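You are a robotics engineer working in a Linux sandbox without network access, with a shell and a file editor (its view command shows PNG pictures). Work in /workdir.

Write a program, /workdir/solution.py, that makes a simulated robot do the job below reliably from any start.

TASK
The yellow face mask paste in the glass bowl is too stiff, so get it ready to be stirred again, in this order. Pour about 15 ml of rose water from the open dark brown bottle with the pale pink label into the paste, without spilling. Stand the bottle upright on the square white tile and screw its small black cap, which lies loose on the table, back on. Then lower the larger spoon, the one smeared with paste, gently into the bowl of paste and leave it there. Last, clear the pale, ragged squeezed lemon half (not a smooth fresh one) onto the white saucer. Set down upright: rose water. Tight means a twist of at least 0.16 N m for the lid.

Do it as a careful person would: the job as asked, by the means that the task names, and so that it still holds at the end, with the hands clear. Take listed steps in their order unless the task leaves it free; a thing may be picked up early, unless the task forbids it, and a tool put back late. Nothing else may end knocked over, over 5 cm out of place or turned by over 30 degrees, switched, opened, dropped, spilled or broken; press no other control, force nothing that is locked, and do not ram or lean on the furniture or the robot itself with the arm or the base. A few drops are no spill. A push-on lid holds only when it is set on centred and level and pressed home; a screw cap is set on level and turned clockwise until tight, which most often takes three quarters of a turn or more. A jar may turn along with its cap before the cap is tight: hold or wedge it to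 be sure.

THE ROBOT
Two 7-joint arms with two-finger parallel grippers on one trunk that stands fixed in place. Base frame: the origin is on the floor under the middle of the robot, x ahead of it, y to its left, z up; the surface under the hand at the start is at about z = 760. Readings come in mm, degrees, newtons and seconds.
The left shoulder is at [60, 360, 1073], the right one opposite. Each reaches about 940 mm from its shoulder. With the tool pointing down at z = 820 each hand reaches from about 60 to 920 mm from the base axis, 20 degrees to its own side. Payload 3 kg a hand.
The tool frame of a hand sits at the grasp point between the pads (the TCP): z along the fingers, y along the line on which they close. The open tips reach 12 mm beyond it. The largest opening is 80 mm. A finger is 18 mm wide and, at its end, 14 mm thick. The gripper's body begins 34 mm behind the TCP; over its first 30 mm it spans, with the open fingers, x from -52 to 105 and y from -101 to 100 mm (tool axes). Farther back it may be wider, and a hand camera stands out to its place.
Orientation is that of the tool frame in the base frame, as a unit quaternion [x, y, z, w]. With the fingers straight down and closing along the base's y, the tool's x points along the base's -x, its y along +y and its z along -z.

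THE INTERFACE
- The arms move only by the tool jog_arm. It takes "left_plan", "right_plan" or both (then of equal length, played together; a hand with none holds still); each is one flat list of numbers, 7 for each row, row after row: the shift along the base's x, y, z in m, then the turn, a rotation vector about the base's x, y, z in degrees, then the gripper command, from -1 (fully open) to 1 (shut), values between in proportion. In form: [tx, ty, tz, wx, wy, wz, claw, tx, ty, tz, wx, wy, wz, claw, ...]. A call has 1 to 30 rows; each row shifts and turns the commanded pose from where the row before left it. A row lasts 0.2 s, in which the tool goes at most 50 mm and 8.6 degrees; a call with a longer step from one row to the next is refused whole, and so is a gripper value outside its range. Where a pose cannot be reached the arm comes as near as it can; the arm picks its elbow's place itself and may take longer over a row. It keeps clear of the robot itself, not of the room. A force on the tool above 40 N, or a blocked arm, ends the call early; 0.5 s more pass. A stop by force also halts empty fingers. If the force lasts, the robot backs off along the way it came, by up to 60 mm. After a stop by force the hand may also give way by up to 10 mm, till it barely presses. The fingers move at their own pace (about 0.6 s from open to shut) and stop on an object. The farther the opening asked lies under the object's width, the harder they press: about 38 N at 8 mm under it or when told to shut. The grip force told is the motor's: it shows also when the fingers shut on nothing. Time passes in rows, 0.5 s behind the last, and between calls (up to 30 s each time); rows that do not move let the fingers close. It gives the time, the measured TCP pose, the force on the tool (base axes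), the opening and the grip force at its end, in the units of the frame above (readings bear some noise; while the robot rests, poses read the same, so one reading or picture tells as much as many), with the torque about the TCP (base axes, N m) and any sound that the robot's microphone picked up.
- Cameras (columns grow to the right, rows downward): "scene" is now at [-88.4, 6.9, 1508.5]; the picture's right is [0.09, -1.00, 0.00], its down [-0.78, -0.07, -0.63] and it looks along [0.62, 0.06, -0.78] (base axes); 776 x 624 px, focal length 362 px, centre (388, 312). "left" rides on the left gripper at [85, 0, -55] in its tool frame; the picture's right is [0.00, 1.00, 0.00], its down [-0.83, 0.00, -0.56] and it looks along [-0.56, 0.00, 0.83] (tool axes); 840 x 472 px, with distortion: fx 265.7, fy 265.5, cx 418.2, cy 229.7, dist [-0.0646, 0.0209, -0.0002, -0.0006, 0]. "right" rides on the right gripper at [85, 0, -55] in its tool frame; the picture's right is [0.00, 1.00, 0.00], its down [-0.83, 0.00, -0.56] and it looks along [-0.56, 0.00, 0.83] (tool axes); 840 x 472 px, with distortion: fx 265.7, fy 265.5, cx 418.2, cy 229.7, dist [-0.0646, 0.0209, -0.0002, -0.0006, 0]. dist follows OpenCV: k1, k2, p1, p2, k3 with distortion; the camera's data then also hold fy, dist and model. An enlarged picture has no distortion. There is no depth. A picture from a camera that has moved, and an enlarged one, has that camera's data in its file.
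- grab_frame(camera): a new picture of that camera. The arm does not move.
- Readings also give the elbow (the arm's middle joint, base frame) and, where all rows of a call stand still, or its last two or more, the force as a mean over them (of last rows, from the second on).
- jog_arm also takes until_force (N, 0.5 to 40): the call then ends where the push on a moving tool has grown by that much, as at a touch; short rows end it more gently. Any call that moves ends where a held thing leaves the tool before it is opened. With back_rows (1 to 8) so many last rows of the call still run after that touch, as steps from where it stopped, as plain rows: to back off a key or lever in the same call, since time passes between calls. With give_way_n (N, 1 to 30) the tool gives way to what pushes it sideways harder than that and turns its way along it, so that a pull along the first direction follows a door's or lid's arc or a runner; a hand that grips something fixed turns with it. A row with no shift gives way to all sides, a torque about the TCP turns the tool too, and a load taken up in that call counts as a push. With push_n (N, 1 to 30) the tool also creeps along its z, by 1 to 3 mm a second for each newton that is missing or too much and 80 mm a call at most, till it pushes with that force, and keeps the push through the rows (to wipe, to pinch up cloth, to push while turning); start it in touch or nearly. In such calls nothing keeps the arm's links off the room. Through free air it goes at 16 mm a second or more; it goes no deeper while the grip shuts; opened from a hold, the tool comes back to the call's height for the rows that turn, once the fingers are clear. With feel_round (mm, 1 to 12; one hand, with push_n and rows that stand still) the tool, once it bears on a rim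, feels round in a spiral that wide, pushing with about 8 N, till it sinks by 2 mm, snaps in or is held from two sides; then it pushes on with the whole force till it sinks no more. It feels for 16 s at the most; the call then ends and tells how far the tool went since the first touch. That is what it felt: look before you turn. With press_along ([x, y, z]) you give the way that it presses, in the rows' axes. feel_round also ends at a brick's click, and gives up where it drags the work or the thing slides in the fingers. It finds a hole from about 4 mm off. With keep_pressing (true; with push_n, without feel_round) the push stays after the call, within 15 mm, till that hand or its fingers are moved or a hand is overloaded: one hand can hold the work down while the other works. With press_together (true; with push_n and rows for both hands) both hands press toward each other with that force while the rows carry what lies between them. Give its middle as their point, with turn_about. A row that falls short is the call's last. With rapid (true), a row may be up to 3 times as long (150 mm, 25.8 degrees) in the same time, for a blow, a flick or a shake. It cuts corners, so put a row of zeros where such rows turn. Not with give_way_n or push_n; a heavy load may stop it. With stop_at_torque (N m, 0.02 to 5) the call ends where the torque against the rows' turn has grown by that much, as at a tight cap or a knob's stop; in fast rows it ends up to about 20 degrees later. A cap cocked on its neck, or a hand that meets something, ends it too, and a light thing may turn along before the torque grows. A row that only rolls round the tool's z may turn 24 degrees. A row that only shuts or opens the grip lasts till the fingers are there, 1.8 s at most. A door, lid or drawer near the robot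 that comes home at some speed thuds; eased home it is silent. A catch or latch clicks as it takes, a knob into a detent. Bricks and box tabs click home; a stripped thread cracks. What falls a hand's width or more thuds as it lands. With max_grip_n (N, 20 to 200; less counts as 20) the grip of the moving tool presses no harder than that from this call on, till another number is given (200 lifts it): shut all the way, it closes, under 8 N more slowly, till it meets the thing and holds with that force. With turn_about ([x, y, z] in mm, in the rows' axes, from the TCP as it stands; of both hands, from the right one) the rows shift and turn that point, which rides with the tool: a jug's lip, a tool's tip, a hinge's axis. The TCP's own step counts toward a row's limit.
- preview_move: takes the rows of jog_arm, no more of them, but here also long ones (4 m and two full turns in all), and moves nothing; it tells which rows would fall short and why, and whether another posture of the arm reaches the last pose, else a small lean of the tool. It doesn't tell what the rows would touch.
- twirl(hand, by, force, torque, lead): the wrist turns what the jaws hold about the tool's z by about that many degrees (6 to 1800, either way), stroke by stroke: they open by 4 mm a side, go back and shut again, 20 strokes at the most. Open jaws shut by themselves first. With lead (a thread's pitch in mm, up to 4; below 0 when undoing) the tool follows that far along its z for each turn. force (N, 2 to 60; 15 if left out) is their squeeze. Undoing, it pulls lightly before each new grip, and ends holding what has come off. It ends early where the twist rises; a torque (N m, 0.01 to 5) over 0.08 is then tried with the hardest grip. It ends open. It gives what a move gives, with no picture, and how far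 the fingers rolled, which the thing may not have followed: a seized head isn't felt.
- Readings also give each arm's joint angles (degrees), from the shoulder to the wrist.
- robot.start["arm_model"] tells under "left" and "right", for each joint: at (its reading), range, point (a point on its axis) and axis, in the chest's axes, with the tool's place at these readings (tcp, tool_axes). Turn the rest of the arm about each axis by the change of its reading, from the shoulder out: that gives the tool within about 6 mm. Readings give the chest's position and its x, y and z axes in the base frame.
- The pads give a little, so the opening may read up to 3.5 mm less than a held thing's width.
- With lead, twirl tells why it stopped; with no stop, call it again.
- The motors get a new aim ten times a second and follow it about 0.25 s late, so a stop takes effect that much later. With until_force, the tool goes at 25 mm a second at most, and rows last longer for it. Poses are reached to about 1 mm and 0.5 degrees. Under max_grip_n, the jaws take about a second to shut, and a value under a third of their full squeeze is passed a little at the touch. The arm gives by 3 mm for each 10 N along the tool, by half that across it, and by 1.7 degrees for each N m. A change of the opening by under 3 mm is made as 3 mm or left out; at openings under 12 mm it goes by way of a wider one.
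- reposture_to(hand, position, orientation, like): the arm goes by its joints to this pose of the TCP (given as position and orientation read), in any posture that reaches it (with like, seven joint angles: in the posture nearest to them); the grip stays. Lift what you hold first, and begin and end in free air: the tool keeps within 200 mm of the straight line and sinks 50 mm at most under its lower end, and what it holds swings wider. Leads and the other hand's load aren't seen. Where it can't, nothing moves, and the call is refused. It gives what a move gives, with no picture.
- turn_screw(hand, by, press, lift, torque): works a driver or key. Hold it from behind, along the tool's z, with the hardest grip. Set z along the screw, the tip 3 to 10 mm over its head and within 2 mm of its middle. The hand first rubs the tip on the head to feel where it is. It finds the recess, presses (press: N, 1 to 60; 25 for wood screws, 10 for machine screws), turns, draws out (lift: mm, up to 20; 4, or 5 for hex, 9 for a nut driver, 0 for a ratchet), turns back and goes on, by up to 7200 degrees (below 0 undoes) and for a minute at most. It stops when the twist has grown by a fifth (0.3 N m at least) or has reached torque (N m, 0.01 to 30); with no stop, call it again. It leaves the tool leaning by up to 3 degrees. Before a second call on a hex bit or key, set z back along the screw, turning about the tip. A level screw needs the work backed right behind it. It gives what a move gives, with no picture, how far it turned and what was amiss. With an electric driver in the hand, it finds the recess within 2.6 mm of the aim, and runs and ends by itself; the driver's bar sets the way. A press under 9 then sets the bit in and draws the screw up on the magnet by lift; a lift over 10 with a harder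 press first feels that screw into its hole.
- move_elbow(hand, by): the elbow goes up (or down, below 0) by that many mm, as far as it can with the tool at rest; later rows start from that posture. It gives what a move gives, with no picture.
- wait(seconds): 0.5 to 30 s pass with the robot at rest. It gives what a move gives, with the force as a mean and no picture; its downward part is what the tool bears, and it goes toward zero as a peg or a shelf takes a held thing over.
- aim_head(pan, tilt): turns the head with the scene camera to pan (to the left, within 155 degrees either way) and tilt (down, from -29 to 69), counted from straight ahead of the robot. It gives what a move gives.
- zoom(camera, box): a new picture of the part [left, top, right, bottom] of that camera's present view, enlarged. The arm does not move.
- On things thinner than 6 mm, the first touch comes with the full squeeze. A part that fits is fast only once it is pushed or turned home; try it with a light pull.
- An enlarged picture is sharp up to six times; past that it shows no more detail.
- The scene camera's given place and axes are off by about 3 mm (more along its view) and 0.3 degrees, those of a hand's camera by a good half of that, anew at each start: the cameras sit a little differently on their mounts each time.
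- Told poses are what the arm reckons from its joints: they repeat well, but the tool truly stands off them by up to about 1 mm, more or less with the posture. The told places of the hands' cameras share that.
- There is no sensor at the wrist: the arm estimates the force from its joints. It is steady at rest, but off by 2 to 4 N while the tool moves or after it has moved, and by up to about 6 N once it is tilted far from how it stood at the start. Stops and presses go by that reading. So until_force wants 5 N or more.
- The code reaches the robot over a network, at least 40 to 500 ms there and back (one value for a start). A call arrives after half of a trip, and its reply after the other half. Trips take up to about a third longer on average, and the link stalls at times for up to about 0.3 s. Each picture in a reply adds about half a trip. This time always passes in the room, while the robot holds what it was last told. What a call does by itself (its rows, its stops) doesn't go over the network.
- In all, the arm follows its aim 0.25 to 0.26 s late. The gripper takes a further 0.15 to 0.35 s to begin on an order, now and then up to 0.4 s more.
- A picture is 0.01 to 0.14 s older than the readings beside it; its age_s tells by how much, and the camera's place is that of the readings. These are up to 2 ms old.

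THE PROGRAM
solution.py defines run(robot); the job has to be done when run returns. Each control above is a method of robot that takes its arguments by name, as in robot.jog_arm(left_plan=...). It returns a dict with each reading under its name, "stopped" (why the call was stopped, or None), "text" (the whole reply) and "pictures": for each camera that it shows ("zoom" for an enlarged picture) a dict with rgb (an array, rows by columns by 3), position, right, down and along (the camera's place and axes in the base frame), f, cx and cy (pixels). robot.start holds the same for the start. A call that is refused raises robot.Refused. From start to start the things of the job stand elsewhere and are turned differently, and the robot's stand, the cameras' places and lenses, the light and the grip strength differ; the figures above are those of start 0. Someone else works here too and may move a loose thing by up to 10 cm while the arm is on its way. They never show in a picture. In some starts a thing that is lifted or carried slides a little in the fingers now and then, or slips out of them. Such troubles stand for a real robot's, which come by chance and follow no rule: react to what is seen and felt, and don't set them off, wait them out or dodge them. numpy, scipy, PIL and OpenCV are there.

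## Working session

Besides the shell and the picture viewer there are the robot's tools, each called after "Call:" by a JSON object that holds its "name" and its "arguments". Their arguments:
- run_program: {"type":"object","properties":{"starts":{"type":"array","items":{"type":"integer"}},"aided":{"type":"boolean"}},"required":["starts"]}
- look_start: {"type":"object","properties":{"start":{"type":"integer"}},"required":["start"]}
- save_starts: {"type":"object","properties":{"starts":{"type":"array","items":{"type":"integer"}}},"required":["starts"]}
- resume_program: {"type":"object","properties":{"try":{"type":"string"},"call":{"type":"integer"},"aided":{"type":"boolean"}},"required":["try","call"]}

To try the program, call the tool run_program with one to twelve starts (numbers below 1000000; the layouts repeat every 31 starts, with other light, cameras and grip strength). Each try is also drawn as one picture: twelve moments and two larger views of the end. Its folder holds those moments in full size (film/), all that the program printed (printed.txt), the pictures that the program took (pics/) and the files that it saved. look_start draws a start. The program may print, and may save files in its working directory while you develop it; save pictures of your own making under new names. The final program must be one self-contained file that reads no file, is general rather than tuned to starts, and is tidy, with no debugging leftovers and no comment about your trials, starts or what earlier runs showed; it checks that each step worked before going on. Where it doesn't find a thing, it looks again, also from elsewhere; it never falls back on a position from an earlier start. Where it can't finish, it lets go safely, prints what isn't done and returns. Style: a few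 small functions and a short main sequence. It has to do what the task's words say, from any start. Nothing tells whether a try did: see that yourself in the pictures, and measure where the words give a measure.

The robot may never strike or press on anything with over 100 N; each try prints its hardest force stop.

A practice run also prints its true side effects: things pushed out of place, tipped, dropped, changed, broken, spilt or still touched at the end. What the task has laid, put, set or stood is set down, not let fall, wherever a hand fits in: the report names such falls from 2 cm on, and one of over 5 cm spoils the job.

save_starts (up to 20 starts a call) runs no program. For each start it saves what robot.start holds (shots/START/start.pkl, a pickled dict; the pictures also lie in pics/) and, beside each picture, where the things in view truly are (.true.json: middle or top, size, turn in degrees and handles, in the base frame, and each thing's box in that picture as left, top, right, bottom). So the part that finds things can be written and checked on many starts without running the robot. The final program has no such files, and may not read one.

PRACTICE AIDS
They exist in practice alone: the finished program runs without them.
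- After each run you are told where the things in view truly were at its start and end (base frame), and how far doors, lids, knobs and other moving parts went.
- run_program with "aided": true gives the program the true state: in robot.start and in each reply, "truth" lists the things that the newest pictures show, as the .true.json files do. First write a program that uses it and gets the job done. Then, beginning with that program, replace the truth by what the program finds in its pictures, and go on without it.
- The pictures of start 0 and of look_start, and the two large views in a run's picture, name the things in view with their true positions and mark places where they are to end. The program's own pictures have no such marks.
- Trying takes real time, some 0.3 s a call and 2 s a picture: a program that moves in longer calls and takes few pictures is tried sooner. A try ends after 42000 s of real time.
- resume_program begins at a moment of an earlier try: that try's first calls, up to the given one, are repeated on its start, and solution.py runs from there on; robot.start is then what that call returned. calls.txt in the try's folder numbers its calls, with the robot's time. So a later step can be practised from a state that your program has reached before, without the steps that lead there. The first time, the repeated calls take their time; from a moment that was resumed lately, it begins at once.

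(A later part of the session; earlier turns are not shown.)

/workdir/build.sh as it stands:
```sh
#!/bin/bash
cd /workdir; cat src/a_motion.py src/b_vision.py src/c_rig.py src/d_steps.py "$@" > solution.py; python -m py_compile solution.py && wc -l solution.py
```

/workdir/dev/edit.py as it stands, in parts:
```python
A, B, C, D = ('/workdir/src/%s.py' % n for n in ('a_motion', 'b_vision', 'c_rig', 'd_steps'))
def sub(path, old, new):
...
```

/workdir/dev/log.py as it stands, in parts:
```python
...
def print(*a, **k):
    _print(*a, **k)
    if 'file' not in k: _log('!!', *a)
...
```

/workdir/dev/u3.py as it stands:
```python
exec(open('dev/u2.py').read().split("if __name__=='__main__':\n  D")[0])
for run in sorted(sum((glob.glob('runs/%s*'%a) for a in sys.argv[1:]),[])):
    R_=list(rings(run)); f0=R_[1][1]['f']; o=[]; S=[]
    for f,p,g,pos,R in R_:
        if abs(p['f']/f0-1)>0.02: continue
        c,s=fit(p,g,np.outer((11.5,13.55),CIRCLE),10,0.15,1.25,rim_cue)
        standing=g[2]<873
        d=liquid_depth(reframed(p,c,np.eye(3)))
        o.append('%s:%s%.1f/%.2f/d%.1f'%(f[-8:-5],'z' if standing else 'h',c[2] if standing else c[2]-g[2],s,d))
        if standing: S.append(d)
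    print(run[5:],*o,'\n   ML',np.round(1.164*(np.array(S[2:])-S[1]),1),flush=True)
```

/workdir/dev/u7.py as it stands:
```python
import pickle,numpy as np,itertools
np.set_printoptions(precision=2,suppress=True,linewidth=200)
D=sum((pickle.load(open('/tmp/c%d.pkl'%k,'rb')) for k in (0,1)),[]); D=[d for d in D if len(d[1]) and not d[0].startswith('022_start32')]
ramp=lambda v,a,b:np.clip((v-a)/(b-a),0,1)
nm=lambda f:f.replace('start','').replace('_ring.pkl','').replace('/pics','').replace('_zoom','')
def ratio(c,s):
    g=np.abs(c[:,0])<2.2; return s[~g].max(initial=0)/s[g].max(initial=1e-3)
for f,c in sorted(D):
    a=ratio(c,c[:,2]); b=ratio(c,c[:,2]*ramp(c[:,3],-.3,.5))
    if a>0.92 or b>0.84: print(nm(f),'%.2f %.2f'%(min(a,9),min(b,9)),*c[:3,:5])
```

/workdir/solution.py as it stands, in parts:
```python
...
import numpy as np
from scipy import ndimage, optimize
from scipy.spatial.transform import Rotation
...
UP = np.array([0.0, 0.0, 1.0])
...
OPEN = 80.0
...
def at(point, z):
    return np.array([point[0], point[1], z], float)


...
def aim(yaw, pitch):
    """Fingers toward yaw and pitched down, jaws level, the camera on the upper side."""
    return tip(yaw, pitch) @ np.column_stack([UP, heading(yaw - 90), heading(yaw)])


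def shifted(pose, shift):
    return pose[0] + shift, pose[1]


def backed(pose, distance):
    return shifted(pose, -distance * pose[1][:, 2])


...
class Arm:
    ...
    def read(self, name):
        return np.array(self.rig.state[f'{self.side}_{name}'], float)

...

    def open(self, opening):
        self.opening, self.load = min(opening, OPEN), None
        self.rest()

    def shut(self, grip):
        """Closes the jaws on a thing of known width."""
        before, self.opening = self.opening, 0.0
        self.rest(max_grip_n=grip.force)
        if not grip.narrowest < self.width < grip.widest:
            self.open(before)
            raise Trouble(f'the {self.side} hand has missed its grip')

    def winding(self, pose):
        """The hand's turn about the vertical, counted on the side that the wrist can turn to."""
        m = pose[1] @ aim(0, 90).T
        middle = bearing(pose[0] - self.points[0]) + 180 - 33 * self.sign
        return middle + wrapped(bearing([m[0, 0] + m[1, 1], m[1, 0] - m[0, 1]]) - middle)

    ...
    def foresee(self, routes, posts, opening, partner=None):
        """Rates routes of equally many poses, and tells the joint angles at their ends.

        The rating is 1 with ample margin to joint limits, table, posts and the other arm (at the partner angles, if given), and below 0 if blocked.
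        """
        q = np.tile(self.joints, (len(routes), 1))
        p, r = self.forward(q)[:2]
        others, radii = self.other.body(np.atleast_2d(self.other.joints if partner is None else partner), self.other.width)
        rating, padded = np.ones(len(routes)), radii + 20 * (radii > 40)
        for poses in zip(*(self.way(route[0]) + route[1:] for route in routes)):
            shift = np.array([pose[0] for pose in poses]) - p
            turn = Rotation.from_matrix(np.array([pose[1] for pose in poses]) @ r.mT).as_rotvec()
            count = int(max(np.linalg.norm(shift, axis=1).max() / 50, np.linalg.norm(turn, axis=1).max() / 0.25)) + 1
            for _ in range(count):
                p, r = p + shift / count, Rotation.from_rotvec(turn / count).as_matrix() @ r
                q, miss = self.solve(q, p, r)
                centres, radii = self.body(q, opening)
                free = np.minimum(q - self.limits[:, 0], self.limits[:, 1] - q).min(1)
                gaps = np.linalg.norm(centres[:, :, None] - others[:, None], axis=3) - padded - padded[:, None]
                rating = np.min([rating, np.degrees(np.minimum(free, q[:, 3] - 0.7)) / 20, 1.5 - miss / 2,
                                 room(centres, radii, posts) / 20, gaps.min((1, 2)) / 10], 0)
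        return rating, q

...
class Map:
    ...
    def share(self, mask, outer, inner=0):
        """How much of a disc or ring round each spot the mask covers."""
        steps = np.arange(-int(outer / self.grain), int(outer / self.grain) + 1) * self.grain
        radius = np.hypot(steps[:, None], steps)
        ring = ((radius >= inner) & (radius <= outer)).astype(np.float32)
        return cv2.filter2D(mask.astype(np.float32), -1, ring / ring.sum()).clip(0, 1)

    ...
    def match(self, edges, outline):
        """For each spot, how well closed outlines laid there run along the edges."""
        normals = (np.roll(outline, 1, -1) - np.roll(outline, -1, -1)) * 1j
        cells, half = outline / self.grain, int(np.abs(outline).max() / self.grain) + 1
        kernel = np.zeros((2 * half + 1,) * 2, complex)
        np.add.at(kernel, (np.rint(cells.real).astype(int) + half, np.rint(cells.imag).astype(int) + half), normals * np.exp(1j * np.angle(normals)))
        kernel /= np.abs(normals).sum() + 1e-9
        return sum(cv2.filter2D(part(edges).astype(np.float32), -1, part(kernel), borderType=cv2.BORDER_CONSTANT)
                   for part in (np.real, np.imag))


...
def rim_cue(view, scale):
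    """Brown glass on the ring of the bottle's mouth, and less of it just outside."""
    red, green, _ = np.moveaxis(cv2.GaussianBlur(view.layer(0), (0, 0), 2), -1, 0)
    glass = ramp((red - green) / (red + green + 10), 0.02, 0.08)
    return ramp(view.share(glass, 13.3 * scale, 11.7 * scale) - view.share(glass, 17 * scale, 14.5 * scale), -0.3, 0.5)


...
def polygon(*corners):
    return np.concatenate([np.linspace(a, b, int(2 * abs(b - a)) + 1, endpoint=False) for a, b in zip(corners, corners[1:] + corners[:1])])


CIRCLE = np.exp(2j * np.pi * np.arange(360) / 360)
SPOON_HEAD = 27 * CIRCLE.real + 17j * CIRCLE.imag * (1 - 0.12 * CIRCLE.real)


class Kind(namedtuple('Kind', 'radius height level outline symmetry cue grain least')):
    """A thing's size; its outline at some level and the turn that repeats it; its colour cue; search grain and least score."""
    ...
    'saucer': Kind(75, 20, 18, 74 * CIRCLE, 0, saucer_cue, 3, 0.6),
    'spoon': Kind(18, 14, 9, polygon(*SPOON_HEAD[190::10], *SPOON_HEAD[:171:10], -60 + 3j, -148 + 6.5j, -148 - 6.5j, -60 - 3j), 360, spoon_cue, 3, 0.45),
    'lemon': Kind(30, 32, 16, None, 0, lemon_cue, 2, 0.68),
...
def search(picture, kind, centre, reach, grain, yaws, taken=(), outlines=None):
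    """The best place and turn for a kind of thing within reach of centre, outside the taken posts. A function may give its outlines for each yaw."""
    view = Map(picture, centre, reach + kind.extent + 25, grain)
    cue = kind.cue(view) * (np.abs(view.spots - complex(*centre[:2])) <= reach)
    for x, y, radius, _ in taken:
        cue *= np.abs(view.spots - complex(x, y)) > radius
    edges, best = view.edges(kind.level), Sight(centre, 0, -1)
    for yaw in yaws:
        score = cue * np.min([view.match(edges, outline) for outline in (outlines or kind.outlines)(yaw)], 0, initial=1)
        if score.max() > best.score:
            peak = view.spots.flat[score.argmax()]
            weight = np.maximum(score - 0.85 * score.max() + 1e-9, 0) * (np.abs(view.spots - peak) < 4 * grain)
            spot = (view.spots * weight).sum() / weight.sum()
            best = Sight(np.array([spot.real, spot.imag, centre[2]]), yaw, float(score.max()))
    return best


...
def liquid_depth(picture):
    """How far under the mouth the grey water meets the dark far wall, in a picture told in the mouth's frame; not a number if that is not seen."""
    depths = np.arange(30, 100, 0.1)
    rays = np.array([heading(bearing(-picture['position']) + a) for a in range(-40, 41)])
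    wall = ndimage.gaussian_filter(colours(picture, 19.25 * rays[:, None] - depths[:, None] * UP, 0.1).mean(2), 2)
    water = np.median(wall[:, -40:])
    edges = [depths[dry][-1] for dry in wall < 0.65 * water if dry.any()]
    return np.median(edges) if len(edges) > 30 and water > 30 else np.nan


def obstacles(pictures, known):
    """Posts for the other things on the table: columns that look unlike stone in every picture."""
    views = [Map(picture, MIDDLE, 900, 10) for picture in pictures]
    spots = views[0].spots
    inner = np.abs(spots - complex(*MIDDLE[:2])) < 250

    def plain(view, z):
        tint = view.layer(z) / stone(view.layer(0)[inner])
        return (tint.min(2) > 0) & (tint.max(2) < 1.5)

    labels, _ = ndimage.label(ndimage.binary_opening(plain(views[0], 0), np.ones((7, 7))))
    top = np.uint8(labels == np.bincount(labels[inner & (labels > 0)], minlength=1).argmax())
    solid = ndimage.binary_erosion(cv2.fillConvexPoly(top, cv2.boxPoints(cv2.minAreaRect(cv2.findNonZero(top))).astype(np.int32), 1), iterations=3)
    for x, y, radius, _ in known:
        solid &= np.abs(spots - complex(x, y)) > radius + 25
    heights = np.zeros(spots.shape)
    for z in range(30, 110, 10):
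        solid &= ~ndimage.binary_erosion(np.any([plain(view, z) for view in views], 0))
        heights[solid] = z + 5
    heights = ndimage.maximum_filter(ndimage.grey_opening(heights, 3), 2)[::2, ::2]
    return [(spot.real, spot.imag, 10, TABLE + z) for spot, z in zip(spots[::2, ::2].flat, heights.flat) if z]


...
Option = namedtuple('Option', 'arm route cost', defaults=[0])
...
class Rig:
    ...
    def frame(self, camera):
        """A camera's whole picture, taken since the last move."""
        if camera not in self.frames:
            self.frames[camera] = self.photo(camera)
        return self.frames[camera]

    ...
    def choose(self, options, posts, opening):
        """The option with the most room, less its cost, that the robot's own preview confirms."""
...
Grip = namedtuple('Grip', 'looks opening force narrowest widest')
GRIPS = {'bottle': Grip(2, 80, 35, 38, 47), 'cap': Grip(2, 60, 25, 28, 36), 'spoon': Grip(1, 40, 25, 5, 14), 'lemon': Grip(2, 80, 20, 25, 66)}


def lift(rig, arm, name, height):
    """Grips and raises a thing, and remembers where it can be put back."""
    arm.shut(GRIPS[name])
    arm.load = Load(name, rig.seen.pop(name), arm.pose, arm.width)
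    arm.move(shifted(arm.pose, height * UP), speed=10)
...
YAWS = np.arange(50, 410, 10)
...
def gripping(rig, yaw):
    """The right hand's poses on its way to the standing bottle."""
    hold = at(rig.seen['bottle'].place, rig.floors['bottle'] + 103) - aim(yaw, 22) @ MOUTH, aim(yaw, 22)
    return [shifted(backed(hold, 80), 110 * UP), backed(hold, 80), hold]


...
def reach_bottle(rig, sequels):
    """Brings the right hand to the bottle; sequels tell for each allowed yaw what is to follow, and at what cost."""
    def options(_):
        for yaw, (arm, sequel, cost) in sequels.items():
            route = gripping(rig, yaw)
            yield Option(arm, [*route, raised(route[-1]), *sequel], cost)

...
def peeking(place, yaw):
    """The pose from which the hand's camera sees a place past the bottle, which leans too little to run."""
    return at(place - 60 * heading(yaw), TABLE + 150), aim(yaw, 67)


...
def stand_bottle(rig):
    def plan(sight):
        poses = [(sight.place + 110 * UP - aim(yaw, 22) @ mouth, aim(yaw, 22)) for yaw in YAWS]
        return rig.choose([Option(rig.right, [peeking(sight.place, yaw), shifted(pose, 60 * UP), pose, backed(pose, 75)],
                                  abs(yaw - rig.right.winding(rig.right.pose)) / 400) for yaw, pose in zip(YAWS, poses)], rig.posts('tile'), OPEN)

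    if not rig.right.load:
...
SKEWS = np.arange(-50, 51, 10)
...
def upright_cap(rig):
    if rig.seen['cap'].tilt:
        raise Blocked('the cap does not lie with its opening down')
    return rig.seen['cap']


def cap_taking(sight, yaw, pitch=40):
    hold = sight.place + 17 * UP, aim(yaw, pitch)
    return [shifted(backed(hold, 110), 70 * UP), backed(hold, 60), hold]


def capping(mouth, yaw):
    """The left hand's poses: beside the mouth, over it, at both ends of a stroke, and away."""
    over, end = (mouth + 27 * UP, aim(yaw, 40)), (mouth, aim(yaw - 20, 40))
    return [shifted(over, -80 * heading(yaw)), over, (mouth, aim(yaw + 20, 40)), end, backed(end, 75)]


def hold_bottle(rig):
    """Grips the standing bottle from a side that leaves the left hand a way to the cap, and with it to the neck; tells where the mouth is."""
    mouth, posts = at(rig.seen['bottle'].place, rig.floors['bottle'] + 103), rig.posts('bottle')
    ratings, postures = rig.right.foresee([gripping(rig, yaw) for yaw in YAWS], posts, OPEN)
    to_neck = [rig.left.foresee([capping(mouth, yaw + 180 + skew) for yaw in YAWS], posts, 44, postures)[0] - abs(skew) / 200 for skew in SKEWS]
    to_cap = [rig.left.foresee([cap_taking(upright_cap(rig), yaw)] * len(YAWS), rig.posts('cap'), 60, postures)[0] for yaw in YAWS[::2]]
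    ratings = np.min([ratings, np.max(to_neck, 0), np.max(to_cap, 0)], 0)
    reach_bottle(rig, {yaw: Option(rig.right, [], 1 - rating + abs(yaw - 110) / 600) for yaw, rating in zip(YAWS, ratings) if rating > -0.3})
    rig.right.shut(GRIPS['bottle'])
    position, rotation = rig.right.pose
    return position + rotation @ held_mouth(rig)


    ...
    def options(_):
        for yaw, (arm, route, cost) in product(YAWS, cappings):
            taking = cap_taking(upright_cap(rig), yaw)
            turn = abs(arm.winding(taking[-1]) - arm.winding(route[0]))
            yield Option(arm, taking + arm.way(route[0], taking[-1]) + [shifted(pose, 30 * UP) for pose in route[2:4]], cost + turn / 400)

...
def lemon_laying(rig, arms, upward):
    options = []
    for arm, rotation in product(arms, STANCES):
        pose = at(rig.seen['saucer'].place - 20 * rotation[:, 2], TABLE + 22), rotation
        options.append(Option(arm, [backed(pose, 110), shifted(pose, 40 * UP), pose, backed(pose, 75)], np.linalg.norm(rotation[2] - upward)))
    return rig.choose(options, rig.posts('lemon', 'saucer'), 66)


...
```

View /workdir/m1.png

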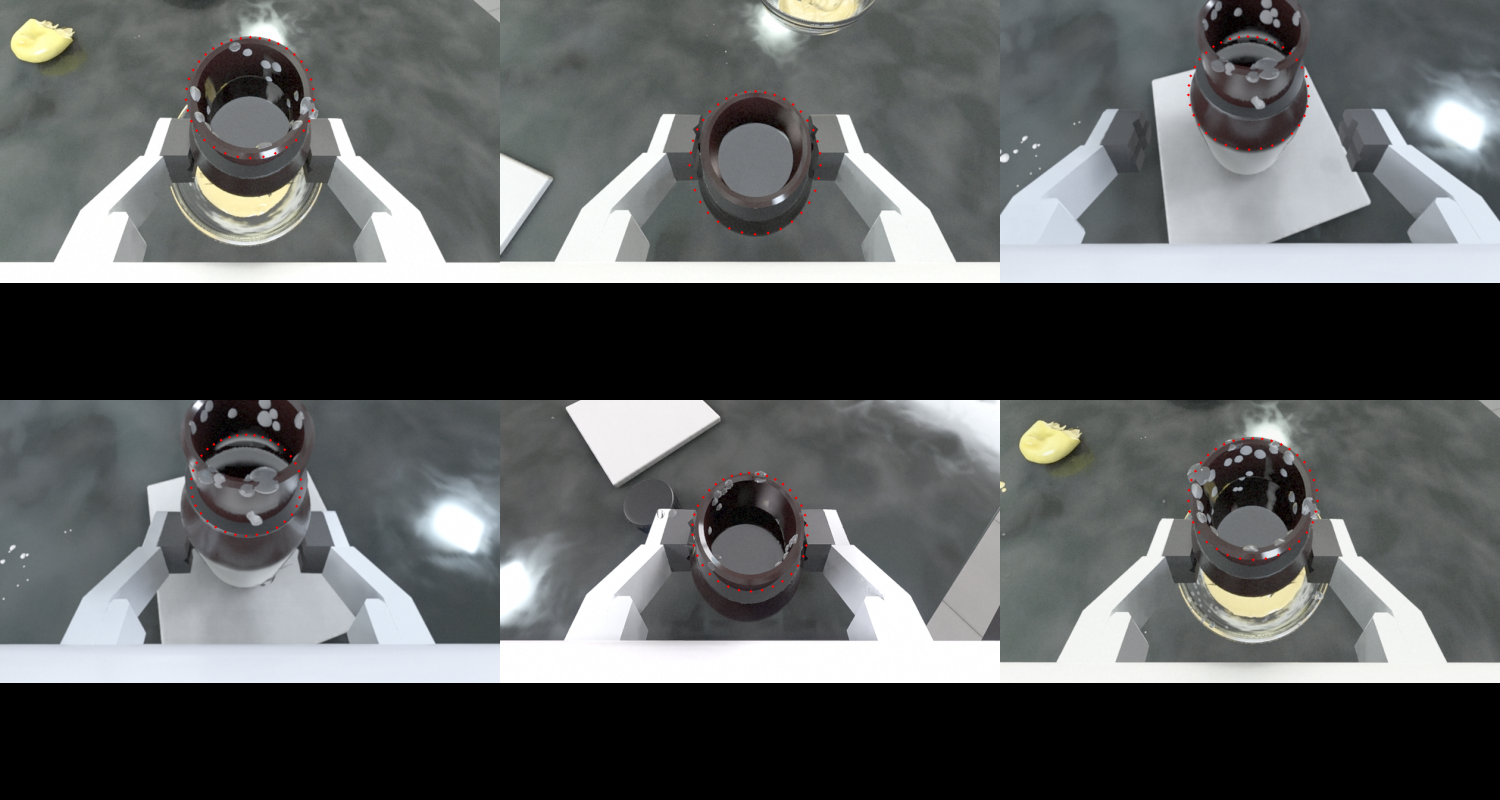

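```bash
cd /workdir && cat dev/edit.py && cat > /tmp/e.py <<'E'
exec(open('/workdir/dev/edit.py').read())
def rep(f,a,b):
    s=open(f).read(); assert s.count(a)==1,(s.count(a),a); open(f,'w').write(s.replace(a,b))
a,b,d=('/workdir/src/'+n+'.py' for n in ('a_motion','b_vision','d_steps'))
rep(a,'from scipy import ndimage, optimize','from scipy import ndimage')
rep(a,"""        The rating is 1 with ample margin to joint limits, table, posts and the other arm (at the partner angles, if given), and below 0 if blocked.
""","""        The rating is 1 with ample margin to joint limits, table, posts and the other arm (at the partner angles, if given),
        and below 0 if the route is blocked.
""")
rep(b,'''    """Brown glass on the ring of the bottle's mouth, and less of it just outside."""''','''    """Brown glass on the ring of the bottle's mouth and less of it just outside, with a slight preference for the expected size."""''')
rep(b,"""    return ramp(view.share(glass, 13.3 * scale, 11.7 * scale) - view.share(glass, 17 * scale, 14.5 * scale), -0.3, 0.5)
""","""    contrast = view.share(glass, 13.3 * scale, 11.7 * scale) - view.share(glass, 17 * scale, 14.5 * scale)
    return (1 + contrast) / 1.5 * max(1 - abs(scale - 1), 0.92)
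""")
rep(b,"""        np.add.at(kernel, (np.rint(cells.real).astype(int) + half, np.rint(cells.imag).astype(int) + half), normals * np.exp(1j * np.angle(normals)))
""","""        np.add.at(kernel, tuple(np.rint([cells.real, cells.imag]).astype(int) + half), normals * np.exp(1j * np.angle(normals)))
""")
rep(b,"""(1 - 0.12 * CIRCLE.real)
""","""(1 - 0.12 * CIRCLE.real)
SPOON = polygon(*SPOON_HEAD[190::10], *SPOON_HEAD[:171:10], -60 + 3j, -148 + 6.5j, -148 - 6.5j, -60 - 3j)
""")
rep(b,"Kind(18, 14, 9, polygon(*SPOON_HEAD[190::10], *SPOON_HEAD[:171:10], -60 + 3j, -148 + 6.5j, -148 - 6.5j, -60 - 3j), 360","Kind(18, 14, 9, SPOON, 360")
rep(b,'''outside the taken posts. A function may give its outlines for each yaw."""''','''outside the taken posts.

    If given, outlines tells the thing's outlines for each yaw.
    """''')
rep(b,'''    """How far under the mouth the grey water meets the dark far wall, in a picture told in the mouth's frame; not a number if that is not seen."""''',
 '''    """How far under the mouth the grey water meets the dark far wall (NaN if unseen), in a picture told in the mouth's frame."""''')
rep(b,"""    solid = ndimage.binary_erosion(cv2.fillConvexPoly(top, cv2.boxPoints(cv2.minAreaRect(cv2.findNonZero(top))).astype(np.int32), 1), iterations=3)
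""","""    corners = cv2.boxPoints(cv2.minAreaRect(cv2.findNonZero(top))).astype(np.int32)
    solid = ndimage.binary_erosion(cv2.fillConvexPoly(top, corners, 1), iterations=3)
""")
rep(d,"""GRIPS = {'bottle': Grip(2, 80, 35, 38, 47), 'cap': Grip(2, 60, 25, 28, 36), 'spoon': Grip(1, 40, 25, 5, 14), 'lemon': Grip(2, 80, 20, 25, 66)}
""","""GRIPS = {
    'bottle': Grip(2, 80, 35, 38, 47),
    'cap': Grip(2, 60, 25, 28, 36),
    'spoon': Grip(1, 40, 25, 5, 14),
    'lemon': Grip(2, 80, 20, 25, 66),
}
""")
rep(d,"""        poses = [(sight.place + 110 * UP - aim(yaw, 22) @ mouth, aim(yaw, 22)) for yaw in YAWS]
        return rig.choose([Option(rig.right, [peeking(sight.place, yaw), shifted(pose, 60 * UP), pose, backed(pose, 75)],
                                  abs(yaw - rig.right.winding(rig.right.pose)) / 400) for yaw, pose in zip(YAWS, poses)], rig.posts('tile'), OPEN)
""","""        now, options = rig.right.winding(rig.right.pose), []
        for yaw in YAWS:
            pose = sight.place + 110 * UP - aim(yaw, 22) @ mouth, aim(yaw, 22)
            route = [peeking(sight.place, yaw), shifted(pose, 60 * UP), pose, backed(pose, 75)]
            options.append(Option(rig.right, route, abs(yaw - now) / 400))
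        return rig.choose(options, rig.posts('tile'), OPEN)
""")
s=open(d).read(); i=s.index('def hold_bottle'); j=s.index("    rig.right.shut(GRIPS['bottle'])")
s=s[:i]+'''def hold_bottle(rig):
    """Grips the standing bottle from a side that leaves the left hand a way to the cap and the neck; tells where the mouth is."""
    arm, mouth, posts = rig.left, at(rig.seen['bottle'].place, rig.floors['bottle'] + 103), rig.posts('bottle')
    to_bottle, postures = rig.right.foresee([gripping(rig, yaw) for yaw in YAWS], posts, OPEN)
    to_cap = [arm.foresee([cap_taking(upright_cap(rig), yaw)] * len(YAWS), rig.posts('cap'), 60, postures)[0] for yaw in YAWS[::2]]
    to_neck = [arm.foresee([capping(mouth, yaw + 180 + skew) for yaw in YAWS], posts, 44, postures)[0] - abs(skew) / 200 for skew in SKEWS]
    ratings = zip(YAWS, np.min([to_bottle, np.max(to_cap, 0), np.max(to_neck, 0)], 0))
    reach_bottle(rig, {yaw: Option(rig.right, [], 1 - rating + abs(yaw - 110) / 600) for yaw, rating in ratings if rating > -0.3})
'''+s[j:]; open(d,'w').write(s)
rep(d,"""        options.append(Option(arm, [backed(pose, 110), shifted(pose, 40 * UP), pose, backed(pose, 75)], np.linalg.norm(rotation[2] - upward)))
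""","""        route = [backed(pose, 110), shifted(pose, 40 * UP), pose, backed(pose, 75)]
        options.append(Option(arm, route, np.linalg.norm(rotation[2] - upward)))
""")
E
python /tmp/e.py && ./build.sh && python dev/unused.py && diff <(cat src_038/{a_motion,b_vision,c_rig,d_steps}.py) solution.py | grep -c '^[<>]' && cat > /tmp/v.py <<'E'
exec(open('dev/u7.py').read().split("for f,c in sorted")[0])
R=[]
for f,c in D:
    s=c[:,2]*(1+c[:,3])/1.5*np.maximum(1-abs(c[:,1]-1),0.92); R.append((round(float(min(ratio(c,s),9)),2),round(float(s.max()),2),nm(f),round(float(c[s.argmax(),1]),2)))
print(sorted(R)[::-1][:10]); print(sorted(R,key=lambda r:r[1])[:12])
E
python /tmp/v.py; python dev/u3.py 038_start1003 038_start1006 038_start1001
```

```text
A, B, C, D = ('/workdir/src/%s.py' % n for n in ('a_motion', 'b_vision', 'c_rig', 'd_steps'))
def sub(path, old, new):
    s = open(path).read(); assert s.count(old) == 1, (path, old, s.count(old)); open(path, 'w').write(s.replace(old, new))
def swap(path, a, b, new):
    s = open(path).read(); i = s.index(a); j = s.index(b, i) if b else len(s); open(path, 'w').write(s[:i] + new + s[j:])
1301 solution.py
longest line 140 over 140: 0 longest function 22
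[' open(']
58
[(9.0, 0.4, '029_85/040', 0.8), (9.0, 0.32, '035_146/159', 0.82), (1.98, 0.49, '026_85/062', 0.95), (1.62, 0.39, '035_146/155', 0.85), (0.91, 0.57, '038_1003/193', 1.02), (0.89, 0.55, '038_1003/189', 1.2), (0.86, 0.62, '038_1003/144', 1.0), (0.86, 0.4, '035_149/109', 0.8), (0.84, 0.55, '038_1006/111', 1.0), (0.82, 0.55, '038_1006/149', 1.0)]
[(9.0, 0.32, '035_146/159', 0.82), (0.74, 0.36, '026_85/118', 0.95), (0.73, 0.37, '035_153/137', 0.8), (1.62, 0.39, '035_146/155', 0.85), (0.77, 0.39, '026_85/104', 0.96), (0.86, 0.4, '035_149/109', 0.8), (9.0, 0.4, '029_85/040', 0.8), (0.82, 0.41, '026_85/132', 0.92), (0.52, 0.41, '026_85/076', 0.95), (0.64, 0.43, '026_85/090', 0.95), (1.98, 0.49, '026_85/062', 0.95), (0.74, 0.49, '035_144/123', 1.01)]
038_start1001 035:z864.3/0.81/d59.6 041:z864.2/0.87/d59.7 047:h1.3/0.96/d59.6 051:h1.2/0.95/d59.6 054:h1.2/0.94/d59.5 058:h1.2/0.93/d59.6 078:h1.1/0.80/d69.9 080:h1.1/0.82/d69.9 098:h1.1/0.80/d71.5 100:h1.1/0.80/d71.6 101:h1.1/0.80/d71.5 112:z871.1/0.69/d71.3 142:z871.5/0.72/d70.5 147:z871.5/0.80/d70.4 
   ML [13.5 12.6 12.5]
038_start1003 035:z863.7/0.62/d46.8 040:z863.5/0.61/d46.6 046:h0.5/0.63/d46.6 050:h0.6/0.63/d46.7 053:h0.4/0.60/d46.6 057:h0.4/0.60/d46.5 076:h0.6/0.59/d56.1 078:h0.6/0.59/d56.1 095:h0.6/0.60/d59.6 098:h0.6/0.59/d59.6 099:h0.6/0.60/d59.6 110:z870.6/0.60/d60.0 144:z871.1/0.62/d59.1 148:z871.0/0.59/d59.3 189:z871.1/0.55/d60.7 193:z870.9/0.58/d59.2 
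   ML [15.6 14.6 14.8 16.4 14.7]
038_start1006 036:z864.1/0.61/d60.3 041:z864.1/0.70/d60.4 047:h0.2/0.73/d60.4 050:h0.0/0.74/d60.5 054:h-0.0/0.73/d60.4 058:h-0.0/0.72/d60.4 077:h-0.0/0.56/d70.2 080:h-0.1/0.56/d70.1 097:h-0.0/0.55/d74.3 099:h-0.0/0.54/d74.3 100:h-0.0/0.54/d74.3 111:z870.8/0.55/d73.4 144:z870.8/0.55/d73.4 149:z870.9/0.55/d73.6 
   ML [15.1 15.1 15.4]
```

```bash
cd /workdir && sed -i 's/def open(self/def open_to(self/; s/\(self\|arm\)\.open(/\1.open_to(/' src/*.py && ./build.sh && python dev/unused.py && grep -n 'open(\|open_to(' solution.py && rm -rf src_039 && cp -r src src_039
```

```text
1301 solution.py
longest line 140 over 140: 0 longest function 22
[]
194:    def open_to(self, opening):
203:            self.open_to(before)
824:    arm.open_to(arm.width + gap)
835:    arm.open_to(OPEN)
1009:    arm.open_to(OPEN)
1084:            arm.open_to(44)
1105:    arm.open_to(44)
```

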